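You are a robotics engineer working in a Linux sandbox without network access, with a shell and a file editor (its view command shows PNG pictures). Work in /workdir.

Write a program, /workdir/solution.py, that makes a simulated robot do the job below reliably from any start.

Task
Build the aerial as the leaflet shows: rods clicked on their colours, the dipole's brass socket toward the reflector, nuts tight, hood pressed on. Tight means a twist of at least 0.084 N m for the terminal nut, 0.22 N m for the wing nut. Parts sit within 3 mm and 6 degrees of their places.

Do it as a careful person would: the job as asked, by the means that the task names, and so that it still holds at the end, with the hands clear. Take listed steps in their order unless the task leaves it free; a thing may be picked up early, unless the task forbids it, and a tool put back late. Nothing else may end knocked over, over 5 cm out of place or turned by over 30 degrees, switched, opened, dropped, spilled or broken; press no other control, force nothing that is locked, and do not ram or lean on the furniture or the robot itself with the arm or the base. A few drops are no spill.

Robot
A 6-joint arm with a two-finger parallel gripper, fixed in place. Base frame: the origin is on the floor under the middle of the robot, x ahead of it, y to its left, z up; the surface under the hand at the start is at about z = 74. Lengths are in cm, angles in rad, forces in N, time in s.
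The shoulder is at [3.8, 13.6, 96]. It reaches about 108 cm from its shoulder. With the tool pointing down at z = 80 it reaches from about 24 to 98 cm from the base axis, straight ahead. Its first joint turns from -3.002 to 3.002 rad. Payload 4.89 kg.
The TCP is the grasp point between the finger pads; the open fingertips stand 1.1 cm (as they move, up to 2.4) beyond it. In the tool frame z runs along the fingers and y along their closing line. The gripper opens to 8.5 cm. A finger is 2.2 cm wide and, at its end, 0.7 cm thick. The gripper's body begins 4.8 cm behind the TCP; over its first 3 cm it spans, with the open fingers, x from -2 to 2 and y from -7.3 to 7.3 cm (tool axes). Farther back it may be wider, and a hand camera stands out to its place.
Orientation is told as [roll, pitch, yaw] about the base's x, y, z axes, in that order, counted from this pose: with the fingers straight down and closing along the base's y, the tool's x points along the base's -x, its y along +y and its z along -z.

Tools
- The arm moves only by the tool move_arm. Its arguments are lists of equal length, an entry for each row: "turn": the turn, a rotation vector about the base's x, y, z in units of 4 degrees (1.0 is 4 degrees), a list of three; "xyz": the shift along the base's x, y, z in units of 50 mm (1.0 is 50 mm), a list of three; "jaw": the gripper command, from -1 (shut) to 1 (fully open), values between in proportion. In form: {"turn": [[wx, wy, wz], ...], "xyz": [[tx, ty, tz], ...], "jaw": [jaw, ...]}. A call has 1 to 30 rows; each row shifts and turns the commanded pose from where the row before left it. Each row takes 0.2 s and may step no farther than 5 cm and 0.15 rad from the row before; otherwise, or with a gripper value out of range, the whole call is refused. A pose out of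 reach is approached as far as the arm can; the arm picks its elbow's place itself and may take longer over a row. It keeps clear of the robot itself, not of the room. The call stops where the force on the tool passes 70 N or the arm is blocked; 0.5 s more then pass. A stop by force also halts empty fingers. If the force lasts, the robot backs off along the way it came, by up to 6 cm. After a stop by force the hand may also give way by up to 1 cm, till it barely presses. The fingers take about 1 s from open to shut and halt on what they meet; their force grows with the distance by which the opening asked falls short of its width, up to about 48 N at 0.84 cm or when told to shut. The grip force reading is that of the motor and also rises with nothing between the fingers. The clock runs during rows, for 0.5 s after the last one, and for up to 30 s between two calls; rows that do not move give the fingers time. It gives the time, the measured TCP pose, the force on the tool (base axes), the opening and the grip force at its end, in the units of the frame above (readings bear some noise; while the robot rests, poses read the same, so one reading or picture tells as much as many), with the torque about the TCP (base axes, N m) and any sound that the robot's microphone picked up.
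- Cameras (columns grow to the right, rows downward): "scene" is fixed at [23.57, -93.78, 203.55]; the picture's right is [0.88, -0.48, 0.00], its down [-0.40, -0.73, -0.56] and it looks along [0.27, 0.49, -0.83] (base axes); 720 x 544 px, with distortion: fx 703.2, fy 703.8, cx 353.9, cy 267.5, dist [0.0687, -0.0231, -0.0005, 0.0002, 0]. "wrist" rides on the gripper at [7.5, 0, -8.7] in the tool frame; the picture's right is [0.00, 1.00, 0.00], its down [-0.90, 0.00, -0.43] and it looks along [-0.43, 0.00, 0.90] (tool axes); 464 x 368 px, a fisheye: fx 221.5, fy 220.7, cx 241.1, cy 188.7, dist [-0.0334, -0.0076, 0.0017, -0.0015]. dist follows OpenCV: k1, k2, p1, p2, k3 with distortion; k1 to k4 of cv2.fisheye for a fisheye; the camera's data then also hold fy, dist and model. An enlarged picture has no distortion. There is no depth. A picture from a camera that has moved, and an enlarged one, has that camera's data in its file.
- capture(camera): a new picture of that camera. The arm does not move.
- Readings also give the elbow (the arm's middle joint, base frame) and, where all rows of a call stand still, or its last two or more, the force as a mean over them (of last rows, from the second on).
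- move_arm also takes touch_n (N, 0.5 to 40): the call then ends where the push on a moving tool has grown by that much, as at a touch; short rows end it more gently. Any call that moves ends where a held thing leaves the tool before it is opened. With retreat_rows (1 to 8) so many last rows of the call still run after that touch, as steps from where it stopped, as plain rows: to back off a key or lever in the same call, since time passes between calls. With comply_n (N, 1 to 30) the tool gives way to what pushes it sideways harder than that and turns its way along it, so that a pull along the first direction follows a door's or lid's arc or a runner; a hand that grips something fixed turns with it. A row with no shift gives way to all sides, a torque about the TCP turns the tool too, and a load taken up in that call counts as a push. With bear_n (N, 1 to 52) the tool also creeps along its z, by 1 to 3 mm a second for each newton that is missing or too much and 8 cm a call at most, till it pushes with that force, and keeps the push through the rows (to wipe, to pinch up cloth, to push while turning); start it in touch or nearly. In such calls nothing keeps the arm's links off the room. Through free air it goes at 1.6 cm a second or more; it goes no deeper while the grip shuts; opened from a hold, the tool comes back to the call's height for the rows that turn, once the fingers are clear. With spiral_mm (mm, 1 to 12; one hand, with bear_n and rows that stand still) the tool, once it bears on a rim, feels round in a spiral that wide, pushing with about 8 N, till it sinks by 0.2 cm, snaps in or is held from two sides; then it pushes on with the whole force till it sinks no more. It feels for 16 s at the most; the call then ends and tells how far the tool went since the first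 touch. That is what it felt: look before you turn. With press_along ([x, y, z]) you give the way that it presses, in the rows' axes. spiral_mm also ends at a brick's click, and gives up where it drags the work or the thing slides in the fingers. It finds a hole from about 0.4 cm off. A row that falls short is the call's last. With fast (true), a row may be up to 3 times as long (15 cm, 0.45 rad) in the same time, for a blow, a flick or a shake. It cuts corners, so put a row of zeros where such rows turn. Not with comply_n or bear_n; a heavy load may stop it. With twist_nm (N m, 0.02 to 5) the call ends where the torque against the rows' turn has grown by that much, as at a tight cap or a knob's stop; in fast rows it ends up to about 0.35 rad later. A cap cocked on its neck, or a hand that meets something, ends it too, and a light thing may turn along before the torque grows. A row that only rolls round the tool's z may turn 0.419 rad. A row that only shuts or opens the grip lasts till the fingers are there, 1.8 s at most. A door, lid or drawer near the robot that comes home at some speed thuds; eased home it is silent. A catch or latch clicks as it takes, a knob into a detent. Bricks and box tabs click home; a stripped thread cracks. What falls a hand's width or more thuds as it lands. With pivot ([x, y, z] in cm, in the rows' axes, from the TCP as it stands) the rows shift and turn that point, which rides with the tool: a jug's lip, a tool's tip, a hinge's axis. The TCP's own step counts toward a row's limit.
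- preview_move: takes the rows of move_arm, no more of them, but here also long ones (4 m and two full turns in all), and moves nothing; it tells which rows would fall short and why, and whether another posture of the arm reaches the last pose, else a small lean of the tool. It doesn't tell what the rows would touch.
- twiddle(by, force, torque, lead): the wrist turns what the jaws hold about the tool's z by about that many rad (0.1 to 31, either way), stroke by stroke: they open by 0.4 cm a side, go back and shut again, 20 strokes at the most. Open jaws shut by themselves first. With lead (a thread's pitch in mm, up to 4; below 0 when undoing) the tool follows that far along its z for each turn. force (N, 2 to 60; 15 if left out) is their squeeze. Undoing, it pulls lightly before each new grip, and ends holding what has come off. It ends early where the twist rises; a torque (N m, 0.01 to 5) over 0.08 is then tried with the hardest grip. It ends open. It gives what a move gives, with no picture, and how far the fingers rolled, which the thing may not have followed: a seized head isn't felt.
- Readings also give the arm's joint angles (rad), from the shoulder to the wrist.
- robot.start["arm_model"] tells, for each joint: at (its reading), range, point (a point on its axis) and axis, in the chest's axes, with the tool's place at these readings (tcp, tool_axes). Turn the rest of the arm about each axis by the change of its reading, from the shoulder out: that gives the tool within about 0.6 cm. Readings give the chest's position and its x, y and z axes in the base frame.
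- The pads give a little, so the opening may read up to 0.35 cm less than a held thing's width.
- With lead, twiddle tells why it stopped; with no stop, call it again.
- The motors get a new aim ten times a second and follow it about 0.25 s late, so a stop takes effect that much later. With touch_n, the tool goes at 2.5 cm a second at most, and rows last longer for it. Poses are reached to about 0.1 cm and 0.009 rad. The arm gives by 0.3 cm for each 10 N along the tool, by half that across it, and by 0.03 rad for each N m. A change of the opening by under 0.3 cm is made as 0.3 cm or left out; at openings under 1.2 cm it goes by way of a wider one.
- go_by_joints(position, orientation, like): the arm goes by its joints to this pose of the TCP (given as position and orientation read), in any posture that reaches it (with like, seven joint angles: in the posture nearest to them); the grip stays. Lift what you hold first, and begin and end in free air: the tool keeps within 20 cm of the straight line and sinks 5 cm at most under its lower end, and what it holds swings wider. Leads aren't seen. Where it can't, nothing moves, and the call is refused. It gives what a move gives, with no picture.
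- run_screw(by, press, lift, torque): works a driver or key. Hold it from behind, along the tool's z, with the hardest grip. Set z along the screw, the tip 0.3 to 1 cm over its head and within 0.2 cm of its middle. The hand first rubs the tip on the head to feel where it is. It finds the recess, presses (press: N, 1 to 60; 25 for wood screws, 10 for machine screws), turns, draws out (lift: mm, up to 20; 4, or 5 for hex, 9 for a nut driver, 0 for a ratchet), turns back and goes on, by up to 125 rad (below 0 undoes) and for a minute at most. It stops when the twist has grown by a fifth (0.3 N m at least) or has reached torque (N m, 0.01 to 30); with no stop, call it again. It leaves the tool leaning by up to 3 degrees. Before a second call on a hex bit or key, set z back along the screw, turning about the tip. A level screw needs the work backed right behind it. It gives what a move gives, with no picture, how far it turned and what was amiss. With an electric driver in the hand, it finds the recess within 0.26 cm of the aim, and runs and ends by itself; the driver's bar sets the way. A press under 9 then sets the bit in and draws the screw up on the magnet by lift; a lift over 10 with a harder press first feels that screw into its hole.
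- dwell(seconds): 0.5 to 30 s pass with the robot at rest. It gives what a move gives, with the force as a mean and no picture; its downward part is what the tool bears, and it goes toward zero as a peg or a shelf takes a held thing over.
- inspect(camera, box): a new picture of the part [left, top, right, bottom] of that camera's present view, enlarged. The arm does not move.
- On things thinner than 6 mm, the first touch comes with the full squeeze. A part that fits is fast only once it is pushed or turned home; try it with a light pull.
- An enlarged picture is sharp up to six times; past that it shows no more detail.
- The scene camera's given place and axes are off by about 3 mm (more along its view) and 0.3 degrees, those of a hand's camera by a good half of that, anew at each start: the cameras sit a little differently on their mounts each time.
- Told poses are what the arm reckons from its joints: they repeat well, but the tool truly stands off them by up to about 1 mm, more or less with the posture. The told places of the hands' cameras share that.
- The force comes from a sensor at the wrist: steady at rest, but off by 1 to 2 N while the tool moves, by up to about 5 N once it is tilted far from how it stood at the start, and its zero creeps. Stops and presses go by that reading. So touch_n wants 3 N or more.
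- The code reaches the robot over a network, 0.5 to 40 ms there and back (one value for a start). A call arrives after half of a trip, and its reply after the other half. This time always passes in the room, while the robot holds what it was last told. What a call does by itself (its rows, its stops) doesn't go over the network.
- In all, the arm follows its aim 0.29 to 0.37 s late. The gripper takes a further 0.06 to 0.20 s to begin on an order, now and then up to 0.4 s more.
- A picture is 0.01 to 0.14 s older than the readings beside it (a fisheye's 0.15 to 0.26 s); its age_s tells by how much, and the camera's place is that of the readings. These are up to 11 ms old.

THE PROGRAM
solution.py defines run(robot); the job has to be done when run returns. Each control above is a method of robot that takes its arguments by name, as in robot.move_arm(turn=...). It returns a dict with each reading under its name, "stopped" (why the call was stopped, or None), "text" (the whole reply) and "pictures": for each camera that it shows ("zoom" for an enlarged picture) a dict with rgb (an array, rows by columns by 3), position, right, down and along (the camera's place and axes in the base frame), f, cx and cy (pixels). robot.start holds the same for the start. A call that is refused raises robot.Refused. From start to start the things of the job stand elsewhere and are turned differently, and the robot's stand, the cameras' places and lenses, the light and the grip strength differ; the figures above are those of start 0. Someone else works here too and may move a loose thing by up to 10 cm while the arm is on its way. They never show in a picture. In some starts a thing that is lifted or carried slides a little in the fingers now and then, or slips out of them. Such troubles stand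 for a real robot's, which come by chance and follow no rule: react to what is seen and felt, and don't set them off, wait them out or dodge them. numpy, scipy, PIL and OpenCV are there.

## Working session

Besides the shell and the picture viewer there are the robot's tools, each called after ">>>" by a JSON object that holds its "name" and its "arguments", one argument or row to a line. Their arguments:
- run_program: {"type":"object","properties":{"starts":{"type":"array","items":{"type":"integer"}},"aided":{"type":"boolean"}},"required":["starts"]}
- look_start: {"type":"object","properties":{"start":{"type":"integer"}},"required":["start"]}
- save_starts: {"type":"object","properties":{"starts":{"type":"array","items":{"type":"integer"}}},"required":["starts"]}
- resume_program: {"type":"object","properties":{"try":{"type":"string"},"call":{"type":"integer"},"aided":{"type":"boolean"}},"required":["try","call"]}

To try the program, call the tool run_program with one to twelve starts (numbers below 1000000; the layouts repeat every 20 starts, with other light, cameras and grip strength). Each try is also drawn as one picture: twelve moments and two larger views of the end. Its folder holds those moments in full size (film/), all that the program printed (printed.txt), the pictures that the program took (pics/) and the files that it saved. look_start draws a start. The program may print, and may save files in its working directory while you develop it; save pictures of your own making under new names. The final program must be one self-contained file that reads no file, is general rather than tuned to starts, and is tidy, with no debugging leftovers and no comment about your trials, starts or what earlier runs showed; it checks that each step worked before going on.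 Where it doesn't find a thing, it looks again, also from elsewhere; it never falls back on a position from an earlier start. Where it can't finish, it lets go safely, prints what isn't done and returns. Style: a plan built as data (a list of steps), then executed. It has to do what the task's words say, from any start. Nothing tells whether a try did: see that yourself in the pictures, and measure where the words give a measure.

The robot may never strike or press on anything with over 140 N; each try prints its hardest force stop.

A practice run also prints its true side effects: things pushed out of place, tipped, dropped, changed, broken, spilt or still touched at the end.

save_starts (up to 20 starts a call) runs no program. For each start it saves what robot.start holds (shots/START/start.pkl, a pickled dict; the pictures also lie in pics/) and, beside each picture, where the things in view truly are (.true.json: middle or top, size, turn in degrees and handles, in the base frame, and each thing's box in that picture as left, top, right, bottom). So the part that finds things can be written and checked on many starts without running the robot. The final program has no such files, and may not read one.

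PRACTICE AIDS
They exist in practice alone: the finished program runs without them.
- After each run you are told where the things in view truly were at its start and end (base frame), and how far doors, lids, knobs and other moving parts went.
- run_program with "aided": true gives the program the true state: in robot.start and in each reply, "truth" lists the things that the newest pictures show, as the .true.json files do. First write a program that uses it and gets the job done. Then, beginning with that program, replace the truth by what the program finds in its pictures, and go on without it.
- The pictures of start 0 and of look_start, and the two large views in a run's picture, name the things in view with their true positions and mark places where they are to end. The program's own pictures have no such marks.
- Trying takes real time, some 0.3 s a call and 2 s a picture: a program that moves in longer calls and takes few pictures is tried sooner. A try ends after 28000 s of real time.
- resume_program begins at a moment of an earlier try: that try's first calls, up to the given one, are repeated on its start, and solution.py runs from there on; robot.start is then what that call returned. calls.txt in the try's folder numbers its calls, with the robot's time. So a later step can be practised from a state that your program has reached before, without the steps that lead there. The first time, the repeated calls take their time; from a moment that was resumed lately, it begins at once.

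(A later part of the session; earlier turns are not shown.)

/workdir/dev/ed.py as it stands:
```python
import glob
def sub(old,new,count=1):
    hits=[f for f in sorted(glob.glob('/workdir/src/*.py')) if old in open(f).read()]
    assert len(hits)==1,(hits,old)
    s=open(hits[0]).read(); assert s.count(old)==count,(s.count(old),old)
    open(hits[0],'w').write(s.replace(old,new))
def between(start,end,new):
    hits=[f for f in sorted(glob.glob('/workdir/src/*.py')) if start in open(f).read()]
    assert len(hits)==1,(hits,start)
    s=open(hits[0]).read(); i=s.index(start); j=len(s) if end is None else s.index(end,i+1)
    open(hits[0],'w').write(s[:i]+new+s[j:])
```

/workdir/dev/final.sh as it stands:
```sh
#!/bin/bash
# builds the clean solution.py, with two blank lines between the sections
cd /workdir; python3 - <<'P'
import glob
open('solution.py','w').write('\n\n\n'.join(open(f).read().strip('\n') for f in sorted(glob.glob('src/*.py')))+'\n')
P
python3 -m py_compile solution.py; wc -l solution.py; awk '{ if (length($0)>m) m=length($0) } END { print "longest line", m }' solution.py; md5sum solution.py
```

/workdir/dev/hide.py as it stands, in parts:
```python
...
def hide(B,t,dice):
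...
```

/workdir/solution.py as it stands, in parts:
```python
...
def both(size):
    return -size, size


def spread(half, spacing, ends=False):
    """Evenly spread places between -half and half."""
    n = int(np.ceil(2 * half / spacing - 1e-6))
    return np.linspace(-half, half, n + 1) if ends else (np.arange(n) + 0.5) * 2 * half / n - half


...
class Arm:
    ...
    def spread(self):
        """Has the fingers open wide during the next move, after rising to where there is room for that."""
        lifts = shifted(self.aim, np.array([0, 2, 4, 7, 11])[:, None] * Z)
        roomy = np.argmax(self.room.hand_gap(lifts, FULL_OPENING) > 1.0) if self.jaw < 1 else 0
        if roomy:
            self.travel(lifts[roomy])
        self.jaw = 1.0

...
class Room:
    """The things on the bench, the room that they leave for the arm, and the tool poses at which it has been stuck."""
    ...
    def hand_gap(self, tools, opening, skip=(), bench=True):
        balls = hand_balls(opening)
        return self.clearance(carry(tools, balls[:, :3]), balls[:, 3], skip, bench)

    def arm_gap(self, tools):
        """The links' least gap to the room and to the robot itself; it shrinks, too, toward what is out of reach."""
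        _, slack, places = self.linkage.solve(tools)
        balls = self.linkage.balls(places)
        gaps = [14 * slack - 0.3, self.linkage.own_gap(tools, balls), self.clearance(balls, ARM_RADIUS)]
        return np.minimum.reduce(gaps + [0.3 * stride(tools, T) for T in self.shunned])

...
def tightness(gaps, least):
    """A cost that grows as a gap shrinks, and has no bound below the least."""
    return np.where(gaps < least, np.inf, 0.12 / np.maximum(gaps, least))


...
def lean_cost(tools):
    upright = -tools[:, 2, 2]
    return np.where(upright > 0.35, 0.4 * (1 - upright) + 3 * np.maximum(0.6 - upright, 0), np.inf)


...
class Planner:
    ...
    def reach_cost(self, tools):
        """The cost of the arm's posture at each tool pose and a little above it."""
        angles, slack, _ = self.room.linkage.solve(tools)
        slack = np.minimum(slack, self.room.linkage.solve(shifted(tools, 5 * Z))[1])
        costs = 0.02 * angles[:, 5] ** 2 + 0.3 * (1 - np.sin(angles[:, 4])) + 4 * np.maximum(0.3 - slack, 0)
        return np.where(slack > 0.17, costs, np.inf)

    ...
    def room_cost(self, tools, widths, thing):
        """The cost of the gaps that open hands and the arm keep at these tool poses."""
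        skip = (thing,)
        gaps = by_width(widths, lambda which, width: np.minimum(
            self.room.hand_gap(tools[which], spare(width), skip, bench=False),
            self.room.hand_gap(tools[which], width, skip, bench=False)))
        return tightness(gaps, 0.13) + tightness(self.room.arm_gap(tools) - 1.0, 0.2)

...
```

>>> {"name": "resume_program", "arguments": {
  "try": "105_start125",
  "call": 831
}}

```text
start 125: the program ran to its end; ended at 1435 s after 93 calls; force stops 0; side effects: none; picture: runs/109_start125/film.png
truly, at the start (base frame, cm): reflector bar middle [69.0, 24.5, 75.6], turned -67.0 degrees; balun board middle [59.0, 6.6, 74.6], turned 42.0 degrees; wing nut middle [72.7, 0.1, 74.7], turned -92.0 degrees; folded dipole middle [81.5, -12.7, 76.3], turned 96.0 degrees; terminal nut middle [61.0, -9.5, 74.6], turned 165.0 degrees; terminal nut middle [55.6, -2.6, 74.6], turned -134.0 degrees; weather hood middle [77.2, -32.5, 75.4], turned 118.0 degrees; director rod middle [59.9, 35.7, 75.0], turned -113.0 degrees; director rod middle [53.3, 51.2, 75.0], turned -21.0 degrees; director rod middle [86.4, 19.8, 75.0], turned 173.0 degrees; director rod middle [78.8, 53.9, 75.0], turned -62.0 degrees; director rod middle [68.6, 67.8, 75.0], turned 88.0 degrees; long batten middle [60.6, 49.2, 75.2], turned -89.0 degrees
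truly, at the end (base frame, cm): reflector bar middle [71.3, 37.8, 79.8], turned -90.0 degrees; wing nut middle [71.3, 37.8, 81.7], turned 110.0 degrees; folded dipole middle [71.3, 30.5, 81.0], turned -90.0 degrees; weather hood middle [71.3, 30.0, 83.1], turned 90.0 degrees; director rod middle [71.3, 23.5, 80.3], turned -90.0 degrees; director rod middle [71.3, 18.0, 80.3], turned -90.0 degrees; director rod middle [71.3, 12.5, 80.3], turned -90.0 degrees; director rod middle [71.3, 7.0, 80.3], turned -90.0 degrees; director rod middle [71.3, 1.5, 80.3], turned -91.0 degrees; short batten middle [74.8, -11.0, 75.2], turned -87.0 degrees; narrow board middle [68.3, -21.8, 74.4], turned -90.0 degrees; leaflet middle [103.3, 24.1, 87.3], turned -87.0 degrees
 840 HIDING at [4.7 -7.4 1.0] [0.9 -0.4 -0.0] tilt 89
 870 SNATCHED True [6.2 -11.7 2.0]
 924 BUILT
```

>>> {"name": "resume_program", "arguments": {
  "try": "105_start125",
  "call": 831
}}

```text
start 125: the program ran to its end; ended at 1451 s after 96 calls; force stops 0; side effects: none; picture: runs/110_start125/film.png
truly, at the start (base frame, cm): reflector bar middle [69.0, 24.5, 75.6], turned -67.0 degrees; balun board middle [59.0, 6.6, 74.6], turned 42.0 degrees; wing nut middle [72.7, 0.1, 74.7], turned -92.0 degrees; folded dipole middle [81.5, -12.7, 76.3], turned 96.0 degrees; terminal nut middle [61.0, -9.5, 74.6], turned 165.0 degrees; terminal nut middle [55.6, -2.6, 74.6], turned -134.0 degrees; weather hood middle [77.2, -32.5, 75.4], turned 118.0 degrees; director rod middle [59.9, 35.7, 75.0], turned -113.0 degrees; director rod middle [53.3, 51.2, 75.0], turned -21.0 degrees; director rod middle [86.4, 19.8, 75.0], turned 173.0 degrees; director rod middle [78.8, 53.9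, 75.0], turned -62.0 degrees; director rod middle [68.6, 67.8, 75.0], turned 88.0 degrees; long batten middle [60.6, 49.2, 75.2], turned -89.0 degrees
truly, at the end (base frame, cm): reflector bar middle [71.3, 37.8, 79.8], turned -90.0 degrees; wing nut middle [71.3, 37.8, 81.7], turned 110.0 degrees; folded dipole middle [71.3, 30.5, 81.0], turned -90.0 degrees; weather hood middle [71.3, 30.0, 83.1], turned 90.0 degrees; director rod middle [71.3, 23.5, 80.3], turned -90.0 degrees; director rod middle [71.3, 18.0, 80.3], turned -90.0 degrees; director rod middle [71.3, 12.5, 80.3], turned -90.0 degrees; director rod middle [71.3, 7.0, 80.3], turned -90.0 degrees; director rod middle [71.3, 1.5, 80.3], turned -90.0 degrees; short batten middle [74.8, -11.0, 75.2], turned -87.0 degrees; narrow board middle [68.3, -21.8, 74.4], turned -90.0 degrees; leaflet middle [103.3, 24.1, 87.3], turned -87.0 degrees
 840 HIDING at [5.6 -7.5 1.0] [0.8 -0.6 -0.0] tilt 89
 871 SNATCHED True [5.1 -13.2 1.7]
 927 BUILT
```

```bash
cd /workdir; rm -rf tmp/src_try; cp -r src tmp/src_ctx18c; for r in 108 109 110; do grep -h "HIDING\|pick \|gripped\|SNATCH\|study\|SETBACK\|pop" runs/${r}_start125/log.txt | sed -n 5,9p | cut -c1-170; done; dev/final.sh; python3 - <<'E'
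import ast,re,collections
s=open('/workdir/solution.py').read(); t=ast.parse(s)
names=collections.Counter(re.findall(r'[A-Za-z_][A-Za-z_0-9]*',s))
defs=[n.name for n in ast.walk(t) if isinstance(n,(ast.FunctionDef,ast.ClassDef))]
glob=[x.id for n in t.body if isinstance(n,ast.Assign) for tt in n.targets for x in ast.walk(tt) if isinstance(x,ast.Name)]
imps=[a.asname or a.name for n in t.body if isinstance(n,(ast.Import,ast.ImportFrom)) for a in n.names]
print('unused',[d for d in defs+glob+imps if names[d]<2])
for f in ast.walk(t):
    if isinstance(f,ast.FunctionDef):
        st={x.id for x in ast.walk(f) if isinstance(x,ast.Name) and isinstance(x.ctx,ast.Store)}|{a.arg for a in f.args.args}
        ld={x.id for x in ast.walk(f) if isinstance(x,ast.Name) and isinstance(x.ctx,ast.Load)}
        u=st-ld-{'_','self'}
        if u: print(f.name,u)
E
grep -n "print(\|open(\|truth\|TODO\|debug\|start [0-9]" solution.py; awk 'length($0)>132' solution.py | cut -c1-60
```

```text
 862 study blue rod True [64.6 27.5 75.0] tilt 89 lift -0.00 
 862 pick blue rod w2.25 lean 20/20 hold [3.95 4.03 3.46] out [-2.2 -1.7 1.4] to [64.9 27.3 75.0] tilt 89
 869   gripped 0.81
 871 SNATCHED True [3.4 -11.5 2.4]
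 881 study blue rod False [56.6 26.8 75.0] tilt 91 lift 0.00 
 861 study blue rod True [63.8 25.3 75.0] tilt 90 lift -0.00 
 861 pick blue rod w3.50 lean 20/20 hold [-1.97 -0.42 2.73] out [-3.2 -1.5 1.0] to [64.1 25.2 75.0] tilt 90
 868   gripped 0.81
 870 SNATCHED True [6.2 -11.7 2.0]
 879 study blue rod True [59.7 24.4 75.0] tilt 89 lift 0.00 
 862 study blue rod True [63.7 24.4 75.0] tilt 89 lift 0.00 
 862 pick blue rod w3.75 lean 20/20 hold [-1.23 -0.86 2.72] out [-6.8 1.8 0.7] to [64.0 24.3 75.0] tilt 89
 869   gripped 3.0
 871 SNATCHED True [5.1 -13.2 1.7]
 880 study blue rod True [57.3 25.1 75.0] tilt 89 lift 0.00 
2379 solution.py
longest line 138
1161c82fe8b4de376d0cb909341b51e2  solution.py
unused []
withdraw {'jig'}
1920:    def to_open(self, thing):
2096:        arm, way = self.arm, self.planner.to_open(thing)
2368:            print("%s, %s: %s" % (action.__name__, name, trouble))
2376:            print("Not done:", "; ".join("%s, %s" % (a.__name__, n) for a, n in PLAN_OF_WORK[index:-1]))
2379:    print("The aerial is built.")
    studs = np.array([[(x, y + d, z) for x in spread(0.2, 0.
            fits = [fit_edges(thing.shape, T @ pose(step * Y
    patch = np.array([(x, 0, z) for x in spread(pinch.half[0
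    costs = 0.7 * np.abs(side) + 0.1 * widths + 0.4 * np.max
    """The best grips that right a thing after a landing, on
        keep = [i for some in batches if len(some) for i in 
            costs = self.reach_cost(starts) + tightness(room
```

```bash
cd /workdir; awk 'length($0)>130 {print FILENAME":"FNR": "$0}' src/*.py
```

```text
src/40_motion.py:104:     side = [(x, y + dy, tip - dz, 0) for x in np.linspace(-1.1, 1.1, 5) for dy in (0, 0.7) for dz in (0, 0.5, 1, 1.6, 2.3, 3, 3.8)]
src/55_fitting.py:273:     studs = np.array([[(x, y + d, z) for x in spread(0.2, 0.1) for d in spread(0.2, 0.1) for z in (1.45, 1.8, 2.15)] for y in both(2.1)])
src/60_eyes.py:187:             fits = [fit_edges(thing.shape, T @ pose(step * Y), views, self.known(thing), LEVEL, 1.5) for step in np.arange(-4.5, 2, 1.5)]
src/65_planning.py:49:     patch = np.array([(x, 0, z) for x in spread(pinch.half[0], 0.2 if pinch.half[0] > 0.3 else 0.1) for z in spread(pinch.half[2], 0.1)])
src/65_planning.py:93:     costs = 0.7 * np.abs(side) + 0.1 * widths + 0.4 * np.maximum(-depths, 0) + 4 * tightness(inside.max(1) - 0.3, 0.1) + lean_cost(tools)
src/65_planning.py:159:     """The best grips that right a thing after a landing, on the bench or in its seat: one for each side that the camera may be on."""
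src/65_planning.py:295:         keep = [i for some in batches if len(some) for i in some[np.isfinite(self.room_cost(tools[some], grips.width[some], thing))]]
src/65_planning.py:374:             costs = self.reach_cost(starts) + tightness(room.hand_gap(paths, 0, skip).min(0), 0.15) + tightness(room.arm_gap(starts), 1.2)
src/65_planning.py:386:         """Three poses of a rod taken by a move, in which its far end slips behind a thing and sweeps it into the open; or None."""
src/70_handling.py:102:         """Gets a thing out in a rough grip; tells whether there was a way to. A long one swings round, so it isn't carried off."""
src/80_building.py:24: # Forces (N): the hardest press on a clip, and the sideways push from which a twist isn't the nut's but that of something beside it.
```

```bash
cd /workdir; cat > tmp/e1.py <<'E'
exec(open('/workdir/dev/ed.py').read())
sub('''    side = [(x, y + dy, tip - dz, 0) for x in np.linspace(-1.1, 1.1, 5) for dy in (0, 0.7) for dz in (0, 0.5, 1, 1.6, 2.3, 3, 3.8)]
''','''    side = [(x, y + dy, tip - dz, 0) for x in np.linspace(-1.1, 1.1, 5)
            for dy in (0, 0.7) for dz in (0, 0.5, 1, 1.6, 2.3, 3, 3.8)]
''')
sub('''for z in (1.45, 1.8, 2.15)] for y in both(2.1)])''','''for z in (1.45, 1.8, 2.15)]
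                      for y in both(2.1)])''')
sub('''LEVEL, 1.5) for step in np.arange(-4.5, 2, 1.5)]''','''LEVEL, 1.5)
                    for step in np.arange(-4.5, 2, 1.5)]''')
sub('''0.2 if pinch.half[0] > 0.3 else 0.1) for z in spread(pinch.half[2], 0.1)])''','''0.2 if pinch.half[0] > 0.3 else 0.1)
                      for z in spread(pinch.half[2], 0.1)])''')
sub('''    costs = 0.7 * np.abs(side) + 0.1 * widths + 0.4 * np.maximum(-depths, 0) + 4 * tightness(inside.max(1) - 0.3, 0.1) + lean_cost(tools)
''','''    costs = 0.7 * np.abs(side) + 0.1 * widths + 0.4 * np.maximum(-depths, 0)
    costs += 4 * tightness(inside.max(1) - 0.3, 0.1) + lean_cost(tools)
''')
sub('''on the bench or in its seat: one for each side that the camera may be on."""''','''on the bench or in its seat: one for each side of the camera."""''')
sub('''        keep = [i for some in batches if len(some) for i in some[np.isfinite(self.room_cost(tools[some], grips.width[some], thing))]]
''','''        keep = [i for some in batches if len(some)
                for i in some[np.isfinite(self.room_cost(tools[some], grips.width[some], thing))]]
''')
sub('''            costs = self.reach_cost(starts) + tightness(room.hand_gap(paths, 0, skip).min(0), 0.15) + tightness(room.arm_gap(starts), 1.2)
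''','''            costs = self.reach_cost(starts) + tightness(room.arm_gap(starts), 1.2)
            costs += tightness(room.hand_gap(paths, 0, skip).min(0), 0.15)
''')
sub('''"""Three poses of a rod taken by a move, in which its far end slips behind a thing and sweeps it into the open; or None."""''',
    '''"""Three poses of a rod taken by a move, in which its far end slips behind a thing and sweeps it out; or None."""''')
sub('''A long one swings round, so it isn't carried off."""''','''A long one swings, so it isn't carried."""''')
sub('''# Forces (N): the hardest press on a clip, and the sideways push from which a twist isn't the nut's but that of something beside it.''',
    '''# Forces (N): the hardest press on a clip, and the sideways push from which a twist is not the nut's but a neighbour's.''')
E
python3 tmp/e1.py; dev/final.sh; cp solution.py tmp/clean_v5.py
```

```text
2386 solution.py
longest line 130
8341a9bd8cb787327a96ff83a90d3d2c  solution.py
```

>>> {"name": "run_program", "arguments": {
  "starts": [1071,1072,1073,1074,1075,1076]
}}

```text
start 1071: the program ran to its end; ended at 1313 s after 882 calls; force stops 0; side effects: none; picture: runs/111_start1071/film.png
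truly, at the start (base frame, cm): 
truly, at the end (base frame, cm): reflector bar middle [56.3, 7.8, 79.8], turned -90.0 degrees; wing nut middle [56.3, 7.8, 81.7], turned 85.0 degrees; folded dipole middle [56.3, 0.5, 81.0], turned -89.0 degrees; weather hood middle [56.3, 0.0, 83.1], turned 91.0 degrees; director rod middle [56.3, -6.5, 80.3], turned 90.0 degrees; director rod middle [56.3, -12.0, 80.3], turned 90.0 degrees; director rod middle [56.3, -17.5, 80.3], turned -90.0 degrees; director rod middle [56.3, -23.0, 80.3], turned -90.0 degrees; director rod middle [56.3, -28.5, 80.3], turned 90.0 degrees; short batten middle [59.2, -36.0, 75.2], turned -72.0 degrees; narrow board middle [57.8, -48.9, 74.4], turned -87.0 degrees; leaflet middle [89.7, -6.2, 87.3], turned -91.0 degrees
click_on, green rod: the green rod slipped out of the fingers
The aerial is built.

start 1072: the program ran to its end; ended at 1321 s after 837 calls; force stops 0; side effects: none; picture: runs/111_start1072/film.png
truly, at the start (base frame, cm): 
truly, at the end (base frame, cm): reflector bar middle [56.3, 7.9, 79.8], turned 90.0 degrees; wing nut middle [56.3, 7.8, 81.7], turned 75.0 degrees; folded dipole middle [56.3, 0.5, 81.0], turned -90.0 degrees; weather hood middle [56.3, 0.0, 83.1], turned 89.0 degrees; director rod middle [56.3, -6.5, 80.3], turned -90.0 degrees; director rod middle [56.3, -12.0, 80.3], turned 90.0 degrees; director rod middle [56.3, -17.5, 80.3], turned -90.0 degrees; director rod middle [56.3, -23.0, 80.3], turned 90.0 degrees; director rod middle [56.3, -28.5, 80.3], turned -90.0 degrees; short batten middle [52.8, -40.0, 75.2], turned -90.0 degrees; narrow board middle [52.2, -51.6, 74.4], turned -87.0 degrees; leaflet middle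 [89.2, -4.5, 87.3], turned -87.0 degrees
The aerial is built.

start 1073: the program ran to its end; ended at 1441 s after 919 calls; force stops 0; side effects: none; picture: runs/111_start1073/film.png
truly, at the start (base frame, cm): 
truly, at the end (base frame, cm): reflector bar middle [56.3, 2.8, 79.8], turned -90.0 degrees; wing nut middle [56.3, 2.8, 81.7], turned -110.0 degrees; folded dipole middle [56.3, -4.5, 81.0], turned -90.0 degrees; weather hood middle [56.3, -5.0, 83.1], turned 90.0 degrees; director rod middle [56.3, -11.5, 80.3], turned 90.0 degrees; director rod middle [56.3, -17.0, 80.3], turned -90.0 degrees; director rod middle [56.3, -22.5, 80.3], turned -90.0 degrees; director rod middle [56.3, -28.0, 80.3], turned 90.0 degrees; director rod middle [56.3, -33.5, 80.3], turned 90.0 degrees; short batten middle [52.8, -45.0, 75.2], turned -90.0 degrees; narrow board middle [52.5, -57.0, 74.4], turned -89.0 degrees; leaflet middle [88.6, -8.2, 87.3], turned -89.0 degrees
The aerial is built.

start 1074: the program ran to its end; ended at 1360 s after 880 calls; force stops 0; side effects: none; picture: runs/111_start1074/film.png
truly, at the start (base frame, cm): reflector bar middle [57.3, 30.7, 75.5], turned 109.0 degrees; balun board middle [77.9, -8.9, 74.6], turned 151.0 degrees; wing nut middle [51.7, 15.1, 74.7], turned 104.0 degrees; folded dipole middle [68.7, 5.9, 76.3], turned 175.0 degrees; terminal nut middle [81.1, 32.2, 74.6], turned 86.0 degrees; terminal nut middle [66.0, 25.2, 75.2], turned -85.0 degrees; weather hood middle [104.0, 10.3, 75.9], turned -23.0 degrees; director rod middle [38.1, 64.2, 76.7], turned -45.0 degrees; director rod middle [37.4, 34.0, 75.0], turned 34.0 degrees; director rod middle [46.9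, 54.1, 75.0], turned 32.0 degrees; director rod middle [37.4, 75.3, 75.0], turned 100.0 degrees; director rod middle [21.9, 69.1, 75.0], turned 166.0 degrees; long batten middle [34.9, 67.3, 75.2], turned -45.0 degrees
truly, at the end (base frame, cm): reflector bar middle [44.9, 48.8, 79.8], turned 135.0 degrees; wing nut middle [44.9, 48.9, 81.7], turned 131.0 degrees; folded dipole middle [50.1, 43.7, 81.0], turned -45.0 degrees; weather hood middle [50.4, 43.3, 83.1], turned 134.0 degrees; director rod middle [55.0, 38.7, 80.3], turned -45.0 degrees; director rod middle [58.9, 34.9, 80.3], turned 135.0 degrees; director rod middle [62.8, 31.0, 80.3], turned 135.0 degrees; director rod middle [66.7, 27.1, 80.3], turned 135.0 degrees; director rod middle [70.6, 23.2, 80.3], turned 136.0 degrees; short batten middle [75.5, 11.5, 75.2], turned -44.0 degrees; narrow board middle [92.1, 7.1, 74.4], turned -55.0 degrees; leaflet middle [79.5, 57.8, 87.3], turned -37.0 degrees
The aerial is built.

start 1075: the program ran to its end; ended at 2016 s after 1330 calls; force stops 0; side effects: none; picture: runs/111_start1075/film.png
truly, at the start (base frame, cm): reflector bar middle [45.0, -6.9, 75.0], turned 79.0 degrees; balun board middle [31.7, -55.9, 75.2], turned -1.0 degrees; wing nut middle [43.4, -54.6, 74.7], turned 126.0 degrees; folded dipole middle [40.3, -24.5, 76.1], turned 77.0 degrees; terminal nut middle [54.8, -61.8, 74.6], turned -136.0 degrees; terminal nut middle [63.3, -59.2, 74.6], turned -130.0 degrees; weather hood middle [73.3, -37.0, 75.4], turned -91.0 degrees; director rod middle [32.6, 20.1, 75.5], turned -157.0 degrees; director rod middle [37.3, 37.8, 75.1], turned 125.0 degrees; director rod middle [39.1, 16.5, 76.7], turned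 -81.0 degrees; director rod middle [57.3, 4.9, 75.0], turned 40.0 degrees; director rod middle [33.6, 12.0, 75.0], turned -85.0 degrees; leaflet middle [80.2, -2.3, 87.3], turned -106.0 degrees; long batten middle [37.6, 25.4, 75.2], turned -81.0 degrees
truly, at the end (base frame, cm): reflector bar middle [51.3, 7.8, 79.8], turned 90.0 degrees; wing nut middle [51.3, 7.8, 81.7], turned 79.0 degrees; folded dipole middle [51.3, 0.5, 81.0], turned -90.0 degrees; weather hood middle [51.3, 0.0, 83.1], turned -90.0 degrees; director rod middle [51.3, -6.5, 80.3], turned -90.0 degrees; director rod middle [51.3, -12.0, 80.3], turned 90.0 degrees; director rod middle [51.3, -17.5, 80.3], turned -90.0 degrees; director rod middle [51.3, -23.0, 80.3], turned -90.0 degrees; director rod middle [51.3, -28.5, 80.3], turned 90.0 degrees; short batten middle [45.1, -34.9, 75.2], turned -87.0 degrees; narrow board middle [43.5, -49.3, 74.4], turned -78.0 degrees; leaflet middle [80.2, -2.3, 87.3], turned -106.0 degrees
lay_on, balun: the balun slipped out of the fingers
screw_on, first nut: the first nut slipped out of the fingers
screw_on, first nut: the first nut slipped out of the fingers
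screw_on, first nut: the first nut slipped out of the fingers
click_on, hood: the hood slipped out of the fingers
click_on, green rod: the green rod slipped out of the fingers
click_on, green rod: the green rod slipped out of the fingers
click_on, green rod: the green rod does not go onto its seat
The aerial is built.

start 1076: the program ran to its end; ended at 1483 s after 957 calls; force stops 0; side effects: none; picture: runs/111_start1076/film.png
truly, at the start (base frame, cm): 
truly, at the end (base frame, cm): reflector bar middle [63.0, -37.8, 79.8], turned -135.0 degrees; wing nut middle [63.0, -37.8, 81.7], turned 41.0 degrees; folded dipole middle [57.8, -43.0, 81.0], turned -135.0 degrees; weather hood middle [57.5, -43.3, 83.1], turned 45.0 degrees; director rod middle [52.9, -47.9, 80.3], turned -135.0 degrees; director rod middle [49.0, -51.8, 80.3], turned 45.0 degrees; director rod middle [45.1, -55.7, 80.3], turned -135.0 degrees; director rod middle [41.2, -59.6, 80.3], turned 45.0 degrees; director rod middle [37.3, -63.5, 80.3], turned -135.0 degrees; short batten middle [23.8, -67.7, 75.2], turned -128.0 degrees; narrow board middle [16.8, -82.8, 74.4], turned -139.0 degrees; leaflet middle [72.8, -69.1, 87.3], turned -134.0 degrees
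make_room, reflector: the yellow rod slipped out of the fingers
click_on, red rod: the red rod has moved
The aerial is built.
```

```bash
cd /workdir; head -5 runs/111_start1075/calls.txt; grep -c . runs/111_start1075/calls.txt; ls runs/111_start1075 | head; grep -n -i "left\|stop" runs/111_start1075/calls.txt | head -20; for d in runs/10[45]_* runs/09[12]_* runs/08[56]_* runs/111_*; do echo -n "$(basename $d):$(grep -c '^[a-z_]*, .*slipped' $d/printed.txt) "; done
```

```text
1 1.7 s move_arm
2 3.5 s move_arm
3 3.5 s inspect
4 5.9 s move_arm
5 5.9 s inspect
1330
calls.txt
film
film.png
pics
printed.txt
solution.py
104_start130:3 104_start176:0 104_start206:2 104_start314:0 104_start315:0 104_start382:3 105_start106:3 105_start125:0 105_start130:4 105_start15:1 105_start163:2 105_start403:0 091_start1059:3 091_start1060:0 091_start1061:0 091_start1062:2 091_start1063:0 091_start1064:0 092_start1065:1 092_start1066:0 092_start1067:0 092_start1068:0 092_start1069:0 092_start1070:1 085_start1047:1 085_start1048:0 085_start1049:0 085_start1050:1 085_start1051:0 085_start1052:2 086_start1053:3 086_start1054:2 086_start1055:6 086_start1056:0 086_start1057:2 086_start1058:0 111_start1071:1 111_start1072:0 111_start1073:0 111_start1074:0 111_start1075:7 111_start1076:1 
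```

View /workdir/runs/111_start1075/film.png

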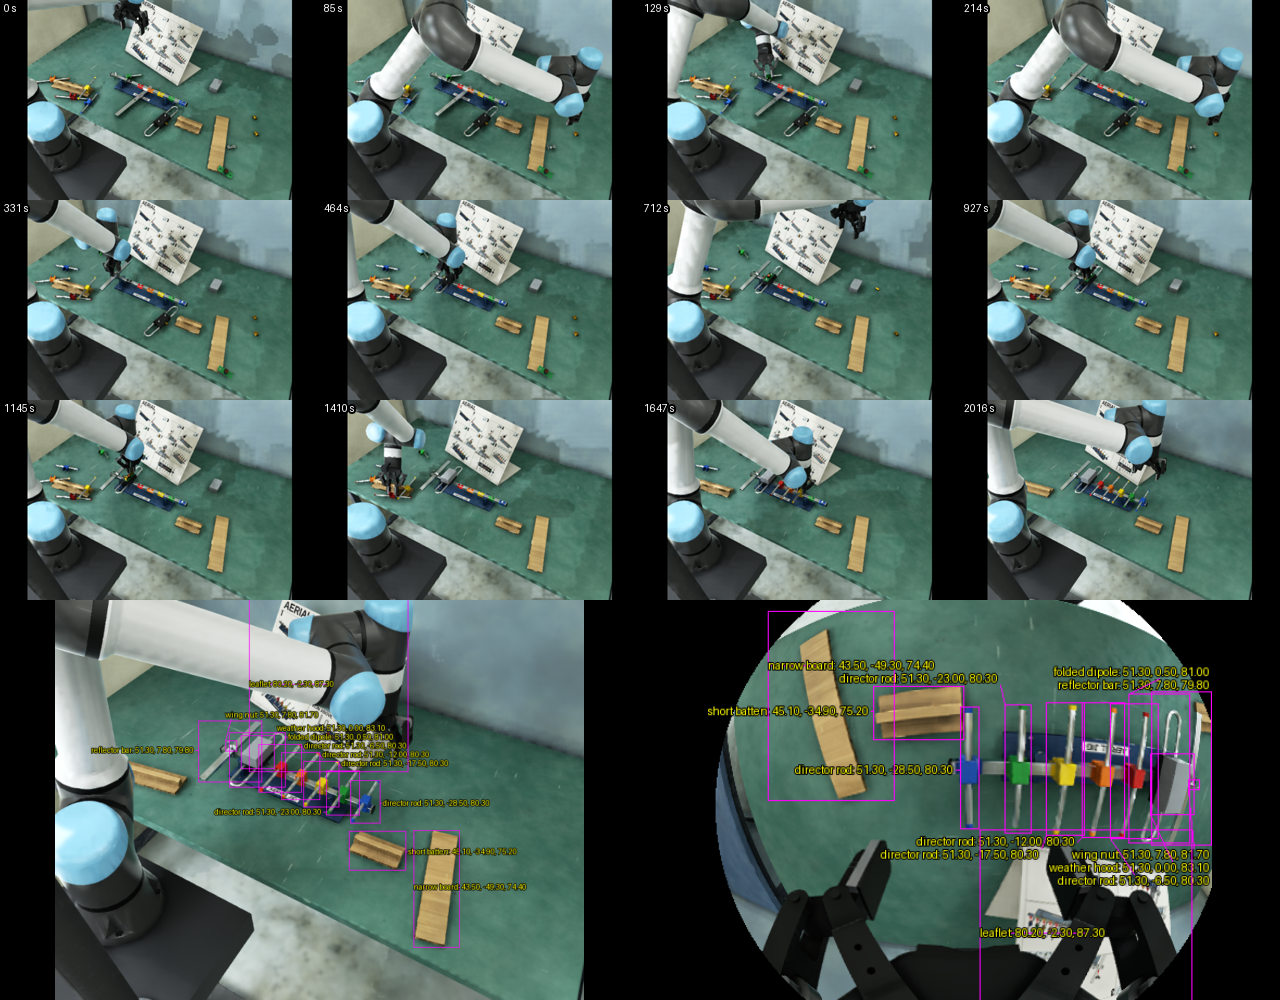

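>>> {"name": "run_program", "arguments": {
  "starts": [1077,1078,1079,1080,1081,1082]
}}

```text
start 1077: the program ran to its end; ended at 1514 s after 973 calls; force stops 0; side effects: none; picture: runs/112_start1077/film.png
truly, at the start (base frame, cm): reflector bar middle [40.9, -5.1, 75.0], turned -22.0 degrees; balun board middle [57.5, -58.1, 74.6], turned -38.0 degrees; wing nut middle [38.5, -23.0, 74.7], turned -119.0 degrees; folded dipole middle [44.9, -38.7, 77.3], turned -87.0 degrees; terminal nut middle [39.8, -54.0, 74.6], turned -166.0 degrees; terminal nut middle [59.6, -37.7, 74.6], turned -4.0 degrees; weather hood middle [65.1, -29.2, 75.4], turned 69.0 degrees; director rod middle [60.1, 2.6, 75.0], turned 59.0 degrees; director rod middle [35.0, 47.7, 75.0], turned 77.0 degrees; director rod middle [41.6, 22.5, 75.0], turned 163.0 degrees; director rod middle [57.8, 24.7, 75.0], turned -20.0 degrees; director rod middle [55.0, 39.8, 75.0], turned 1.0 degrees; short batten middle [44.8, -36.4, 75.2], turned -87.0 degrees; narrow board middle [48.3, -46.8, 74.4], turned -90.0 degrees
truly, at the end (base frame, cm): reflector bar middle [51.3, 12.8, 79.8], turned 90.0 degrees; wing nut middle [51.3, 12.8, 81.7], turned -100.0 degrees; folded dipole middle [51.3, 5.5, 81.0], turned -90.0 degrees; weather hood middle [51.3, 5.0, 83.1], turned 90.0 degrees; director rod middle [51.3, -1.5, 80.3], turned 90.0 degrees; director rod middle [51.3, -7.0, 80.3], turned -90.0 degrees; director rod middle [51.3, -12.5, 80.3], turned -90.0 degrees; director rod middle [51.3, -18.0, 80.3], turned 90.0 degrees; director rod middle [51.3, -23.5, 80.3], turned 90.0 degrees; short batten middle [44.8, -36.5, 75.2], turned -87.0 degrees;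 narrow board middle [48.3, -46.8, 74.4], turned -90.0 degrees; leaflet middle [83.8, -5.9, 87.3], turned -83.0 degrees
make_room, reflector: the arm does not reach there
lay_on, reflector: the reflector slipped out of the fingers
screw_on, wing nut: the wing nut has moved
click_on, orange rod: the orange rod slipped out of the fingers
click_on, green rod: the green rod slipped out of the fingers
The aerial is built.

start 1078: the program ran to its end; ended at 1360 s after 872 calls; force stops 0; side effects: none; picture: runs/112_start1078/film.png
truly, at the start (base frame, cm): 
truly, at the end (base frame, cm): reflector bar middle [56.3, 2.7, 79.8], turned -90.0 degrees; wing nut middle [56.3, 2.8, 81.7], turned -100.0 degrees; folded dipole middle [56.3, -4.5, 81.0], turned -90.0 degrees; weather hood middle [56.3, -5.0, 83.1], turned 90.0 degrees; director rod middle [56.3, -11.5, 80.3], turned 90.0 degrees; director rod middle [56.3, -17.0, 80.3], turned 90.0 degrees; director rod middle [56.3, -22.5, 80.3], turned -90.0 degrees; director rod middle [56.3, -28.0, 80.3], turned 90.0 degrees; director rod middle [56.3, -33.5, 80.3], turned -89.0 degrees; short batten middle [49.8, -46.2, 75.2], turned -80.0 degrees; narrow board middle [53.3, -56.8, 74.4], turned -90.0 degrees; leaflet middle [87.6, -15.7, 87.3], turned -78.0 degrees
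The aerial is built.

start 1079: the program ran to its end; ended at 3714 s after 2219 calls; force stops 0; side effects: none; picture: runs/112_start1079/film.png
truly, at the start (base frame, cm): reflector bar middle [44.9, -39.1, 76.2], turned -87.0 degrees; balun board middle [38.0, -19.3, 74.6], turned 88.0 degrees; wing nut middle [61.2, -61.7, 75.5], turned 115.0 degrees; folded dipole middle [42.3, -62.5, 76.1], turned -30.0 degrees; terminal nut middle [46.9, -16.8, 74.6], turned 144.0 degrees; terminal nut middle [62.9, -27.1, 74.6], turned -2.0 degrees; weather hood middle [70.8, -52.5, 75.9], turned 108.0 degrees; director rod middle [68.5, 19.0, 75.0], turned 9.0 degrees; director rod middle [57.6, 40.3, 75.0], turned 63.0 degrees; director rod middle [59.0, 11.5, 75.0], turned -96.0 degrees; director rod middle [45.3, -5.0, 75.0], turned -137.0 degrees; director rod middle [63.2, -5.4, 75.0], turned 1.0 degrees; short batten middle [45.1, -43.1, 75.2], turned -87.0 degrees; leaflet middle [83.9, -13.5, 87.3], turned -74.0 degrees; narrow board middle [61.8, -60.3, 74.4], turned -66.0 degrees
truly, at the end (base frame, cm): reflector bar middle [56.3, 2.8, 79.8], turned -90.0 degrees; balun board middle [38.0, -19.3, 74.6], turned 88.0 degrees; wing nut middle [69.0, 17.9, 76.7], turned -158.0 degrees; folded dipole middle [42.3, -62.5, 76.1], turned -30.0 degrees; terminal nut middle [46.9, -16.8, 74.6], turned 144.0 degrees; terminal nut middle [62.9, -27.1, 74.6], turned -2.0 degrees; weather hood middle [70.8, -52.5, 75.9], turned 108.0 degrees; director rod middle [68.6, 17.9, 75.0], turned 1.0 degrees; director rod middle [57.6, 40.3, 75.0], turned 63.0 degrees; director rod middle [59.0, 11.5, 75.0], turned -93.0 degrees; director rod middle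 [47.8, 36.1, 75.5], turned 166.0 degrees; director rod middle [74.4, 30.0, 75.0], turned 75.0 degrees; long batten middle [57.3, 23.4, 75.2], turned -88.0 degrees
screw_on, wing nut: the wing nut does not come tight
screw_on, wing nut: the red rod slipped out of the fingers
screw_on, wing nut: the wing nut is not to be found
screw_on, wing nut: the wing nut is not to be found
screw_on, wing nut: the wing nut is not to be found
screw_on, wing nut: the wing nut is not to be found
screw_on, wing nut: the wing nut is not to be found
screw_on, wing nut: the wing nut is not to be found
screw_on, wing nut: the wing nut is not to be found
screw_on, wing nut: the wing nut is not to be found
screw_on, wing nut: the wing nut is not to be found
screw_on, wing nut: the wing nut is not to be found
screw_on, wing nut: the wing nut is not to be found
screw_on, wing nut: the wing nut is not to be found
screw_on, wing nut: the wing nut is not to be found
screw_on, wing nut: the wing nut is not to be found
Not done: screw_on, wing nut; make_room, dipole; click_on, dipole; lay_on, balun; screw_on, first nut; screw_on, second nut; click_on, hood; make_room, red rod; click_on, red rod; make_room, orange rod; click_on, orange rod; make_room, yellow rod; click_on, yellow rod; make_room, green rod; click_on, green rod; make_room, blue rod; click_on, blue rod

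start 1080: the program ran to its end; ended at 1324 s after 873 calls; force stops 0; side effects: none; picture: runs/112_start1080/film.png
truly, at the start (base frame, cm): reflector bar middle [51.2, -50.8, 75.0], turned -173.0 degrees; balun board middle [73.3, -10.9, 74.6], turned -63.0 degrees; wing nut middle [55.7, -36.3, 74.7], turned 161.0 degrees; folded dipole middle [53.4, -20.0, 76.1], turned -129.0 degrees; terminal nut middle [80.7, -59.1, 74.6], turned -151.0 degrees; terminal nut middle [70.7, -28.9, 74.6], turned -158.0 degrees; weather hood middle [66.8, -51.0, 76.1], turned 162.0 degrees; director rod middle [73.0, 49.0, 75.0], turned 93.0 degrees; director rod middle [77.2, 43.6, 75.0], turned 49.0 degrees; director rod middle [73.6, 6.1, 75.0], turned 92.0 degrees; director rod middle [62.2, 30.6, 75.0], turned 163.0 degrees; director rod middle [53.7, 5.4, 75.0], turned 56.0 degrees
truly, at the end (base frame, cm): reflector bar middle [66.3, 12.8, 79.8], turned -90.0 degrees; wing nut middle [66.3, 12.8, 81.7], turned -97.0 degrees; folded dipole middle [66.3, 5.5, 81.0], turned -90.0 degrees; weather hood middle [66.3, 5.0, 83.1], turned -90.0 degrees; director rod middle [66.3, -1.5, 80.3], turned 90.0 degrees; director rod middle [66.3, -7.0, 80.3], turned 90.0 degrees; director rod middle [66.3, -12.5, 80.3], turned -90.0 degrees; director rod middle [66.3, -18.0, 80.3], turned 90.0 degrees; director rod middle [66.3, -23.5, 80.3], turned -90.0 degrees; short batten middle [62.8, -35.0, 75.2], turned -90.0 degrees; narrow board middle [64.2, -47.1, 74.4], turned -93.0 degrees; leaflet middle [96.2, -9.2, 87.3], turned -80.0 degrees
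screw_on, first nut: the first nut has moved
The aerial is built.

start 1081: the program ran to its end; ended at 1601 s after 1060 calls; force stops 0; side effects: none; picture: runs/112_start1081/film.png
truly, at the start (base frame, cm): reflector bar middle [56.2, 22.6, 75.0], turned 34.0 degrees; balun board middle [41.8, 13.5, 74.6], turned 137.0 degrees; wing nut middle [82.6, -4.4, 74.7], turned -1.0 degrees; folded dipole middle [83.2, 12.7, 76.1], turned -136.0 degrees; terminal nut middle [38.7, 8.8, 74.6], turned -73.0 degrees; terminal nut middle [58.8, -1.4, 74.6], turned 3.0 degrees; weather hood middle [66.3, -17.3, 75.9], turned -45.0 degrees; director rod middle [32.5, 52.3, 75.0], turned 99.0 degrees; director rod middle [7.4, 65.4, 75.0], turned 107.0 degrees; director rod middle [36.4, 18.6, 75.0], turned 152.0 degrees; director rod middle [4.6, 53.9, 75.0], turned -142.0 degrees; director rod middle [24.7, 32.4, 75.0], turned -71.0 degrees; short batten middle [62.1, 5.5, 75.2], turned -45.0 degrees; narrow board middle [73.4, -3.5, 74.4], turned -46.0 degrees
truly, at the end (base frame, cm): reflector bar middle [30.8, 41.8, 79.8], turned -45.0 degrees; wing nut middle [30.8, 41.8, 81.7], turned 130.0 degrees; folded dipole middle [35.9, 36.6, 81.0], turned -45.0 degrees; weather hood middle [36.3, 36.3, 83.1], turned -45.0 degrees; director rod middle [40.9, 31.7, 80.3], turned 135.0 degrees; director rod middle [44.8, 27.8, 80.4], turned 135.0 degrees; director rod middle [48.6, 23.9, 80.3], turned -45.0 degrees; director rod middle [52.5, 20.0, 80.3], turned 135.0 degrees; director rod middle [56.4, 16.1, 80.3], turned 135.0 degrees; short batten middle [62.1, 5.5, 75.2], turned -45.0 degrees; narrow board middle [73.4, -3.5, 74.4],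 turned -46.0 degrees; leaflet middle [66.8, 51.1, 87.3], turned -41.0 degrees
lay_on, balun: the balun has moved
screw_on, first nut: the first nut slipped out of the fingers
screw_on, first nut: the first nut slipped out of the fingers
screw_on, second nut: the second nut slipped out of the fingers
screw_on, second nut: the second nut slipped out of the fingers
The aerial is built.

start 1082: the program ran to its end; ended at 1375 s after 862 calls; force stops 0; side effects: none; picture: runs/112_start1082/film.png
truly, at the start (base frame, cm): reflector bar middle [43.0, -41.6, 75.0], turned -178.0 degrees; balun board middle [86.3, -29.4, 74.6], turned -153.0 degrees; wing nut middle [47.5, -22.8, 74.7], turned 133.0 degrees; folded dipole middle [62.4, -31.6, 76.1], turned 40.0 degrees; terminal nut middle [49.4, -29.5, 74.6], turned -51.0 degrees; terminal nut middle [51.7, -10.0, 74.6], turned 105.0 degrees; weather hood middle [61.4, -55.3, 75.4], turned 109.0 degrees; director rod middle [46.5, 13.1, 75.0], turned -90.0 degrees; director rod middle [44.7, 24.5, 75.0], turned -93.0 degrees; director rod middle [62.1, 18.4, 75.0], turned 147.0 degrees; director rod middle [54.1, 3.3, 75.0], turned -151.0 degrees; director rod middle [61.8, 45.3, 75.0], turned -125.0 degrees; long batten middle [55.9, 28.6, 75.2], turned -86.0 degrees; leaflet middle [84.4, 4.0, 87.3], turned -84.0 degrees
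truly, at the end (base frame, cm): reflector bar middle [61.3, 12.7, 79.8], turned -90.0 degrees; wing nut middle [61.3, 12.8, 81.7], turned 87.0 degrees; folded dipole middle [61.3, 5.5, 81.0], turned -90.0 degrees; weather hood middle [61.3, 5.0, 83.1], turned 90.0 degrees; director rod middle [61.3, -1.5, 80.3], turned 90.0 degrees; director rod middle [61.3, -7.0, 80.3], turned -90.0 degrees; director rod middle [61.3, -12.5, 80.3], turned -90.0 degrees; director rod middle [61.3, -18.0, 80.3], turned -90.0 degrees; director rod middle [61.3, -23.5, 80.3], turned 90.0 degrees; short batten middle [56.2, -35.2, 75.2], turned -93.0 degrees; narrow board middle [58.3, -46.8, 74.4], turned -90.0 degrees; leaflet middle [84.4, 4.0, 87.3], turned -84.0 degrees
make_room, reflector: the red rod has moved
lay_on, balun: the balun slipped out of the fingers
The aerial is built.
```

```bash
cd /workdir; cat dev/z.py; python3 - <<'E'
import re
L=[l.split() for l in open('/workdir/runs/112_start1079/calls.txt')]
ins=[(int(l[0]),l[1]) for l in L if l[-1]=='inspect']
print(' '.join('%d'%a for a,b in ins if a<520))
print([(l[0],l[1],l[-1]) for l in L if l[-1] not in('inspect','move_arm')][:20])
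E
ls runs/112_start1079/film; ls runs/112_start1079/pics | grep -c png
```

```text
# z.py run cols scale calls... : montage of the zoom pictures of these calls (a-b ranges allowed)
import sys,glob; sys.path.insert(0,'/workdir/dev'); from mont import mont
run=sys.argv[1] if sys.argv[1]!='-' else sorted(glob.glob('/workdir/runs/*'))[-1]
F=sorted(glob.glob(run+'/pics/*zoom.png'),key=lambda f:int(f.split('/')[-1].split('_')[0]))
D=dict(zip([int(l.split()[0]) for l in open(run+'/calls.txt') if l.split()[-1]=='inspect'][-len(F):],F)); sel=[]
for a in sys.argv[4:]:
    lo,hi=map(int,(a.split('-')*2)[:2]); sel+=[n for n in D if lo<=n<=hi]
mont([D[n] for n in sel],int(sys.argv[2]),float(sys.argv[3]),'/workdir/tmp/m1.png',[str(n) for n in sel])
3 5 7 9 11 13 15 17 19 21 23 24 26 27 29 30 31 33 34 36 37 39 40 41 43 44 46 47 49 50 51 53 54 56 57 59 60 62 63 65 66 68 69 71 72 74 75 77 78 80 81 83 84 86 87 90 95 102 103 105 106 108 109 112 118 126 127 129 130 132 133 136 141 146 148 149 151 152 154 155 158 163 170 171 173 174 176 177 180 185 309 311 313 315 317 319 321 323 325 327 329 330 332 333 335 336 339 340 342 343 345 346 349 356 357 359 360 362 363 366 371 378 379 381 382 384 385 387 388 390 391 393 394 397 399 401 403 405 407 409 411 413 415 417 419 421 423 425 427 429 431 433 435 438 440 442 444 446 448 450 452 454 456 458 460 462 464 466 468 470 472 474 476 485 487 489 491 493 495 497 499 501 503 505 507 509 511 513 515 517 519
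[('98', '131.1', 'dwell'), ('121', '166.8', 'dwell'), ('166', '237.5', 'dwell'), ('188', '263.2', 'dwell'), ('190', '275.1', 'dwell'), ('193', '278.1', 'dwell'), ('354', '548.5', 'dwell'), ('374', '572.7', 'dwell')]
00_0s.png
01_90s.png
02_193s.png
03_305s.png
04_588s.png
05_901s.png
06_1242s.png
07_1534s.png
08_2099s.png
09_2586s.png
10_3361s.png
11_3714s.png
999
```

View /workdir/runs/112_start1079/film.png

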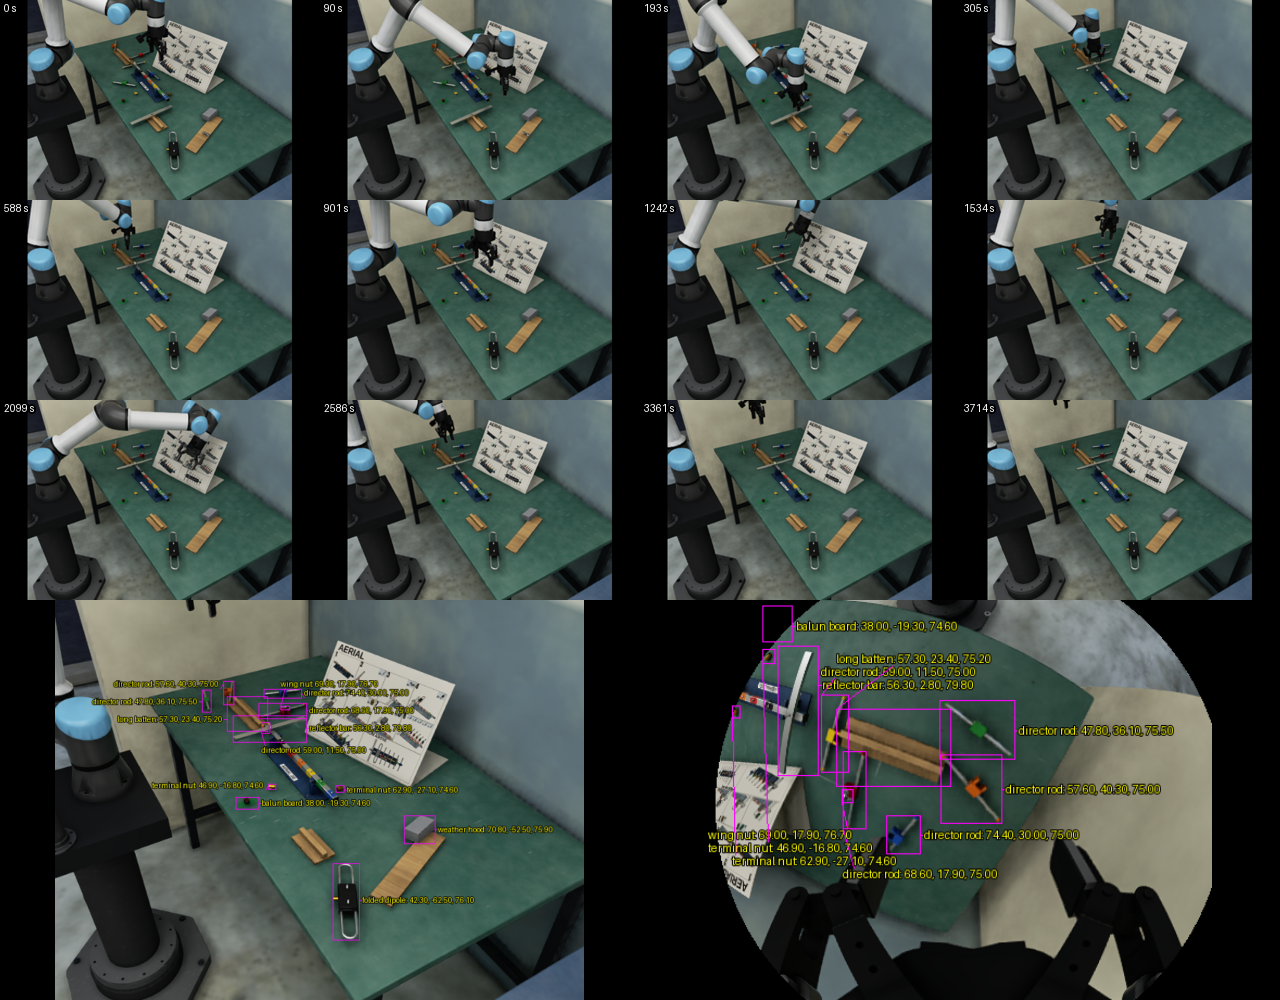

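```bash
cd /workdir; sed -n 178,310p runs/112_start1079/calls.txt | awk '{printf "%s:%s%s ",$1,$2,($4=="move_arm"?"":substr($4,1,1))}'; python3 dev/z.py runs/112_start1079 6 0.55 170-185 329-397
```

```text
178:249.1 179:250.7 180:250.7i 181:253.2 182:254.8 183:256.0 184:259.9 185:259.9i 186:260.9 187:262.1 188:263.2d 189:274.1 190:275.1d 191:275.9 192:277.1 193:278.1d 194:279.1 195:282.9 196:284.3 197:285.4 198:287.0 199:288.0 200:288.8 201:290.6 202:292.3 203:293.7 204:295.1 205:295.9 206:298.9 207:300.3 208:302.9 209:304.6 210:305.4 211:308.4 212:310.0 213:312.6 214:314.2 215:315.0 216:318.1 217:319.5 218:322.1 219:323.5 220:324.3 221:327.3 222:328.8 223:331.4 224:333.0 225:333.8 226:336.8 227:338.6 228:341.2 229:342.9 230:343.7 231:346.7 232:348.1 233:350.8 234:352.4 235:353.3 236:356.3 237:357.9 238:360.5 239:362.1 240:362.9 241:366.0 242:367.6 243:370.2 244:371.6 245:372.4 246:375.4 247:376.9 248:379.5 249:380.9 250:381.7 251:384.7 252:386.3 253:388.9 254:390.4 255:391.2 256:394.2 257:395.6 258:398.2 259:399.8 260:400.7 261:403.7 262:405.1 263:407.7 264:409.3 265:410.1 266:413.2 267:414.6 268:417.2 269:418.6 270:419.4 271:422.4 272:424.1 273:426.8 274:428.4 275:429.2 276:432.2 277:433.8 278:436.4 279:437.9 280:438.7 281:441.7 282:443.5 283:446.1 284:447.6 285:448.4 286:451.4 287:452.8 288:455.4 289:457.0 290:457.8 291:460.9 292:462.5 293:465.2 294:466.6 295:467.4 296:470.4 297:471.9 298:474.5 299:475.9 300:477.1 301:478.3 302:482.8 303:484.8 304:487.0 305:488.6 306:489.4 307:491.2 308:492.9 309:492.9i 310:495.3 
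```

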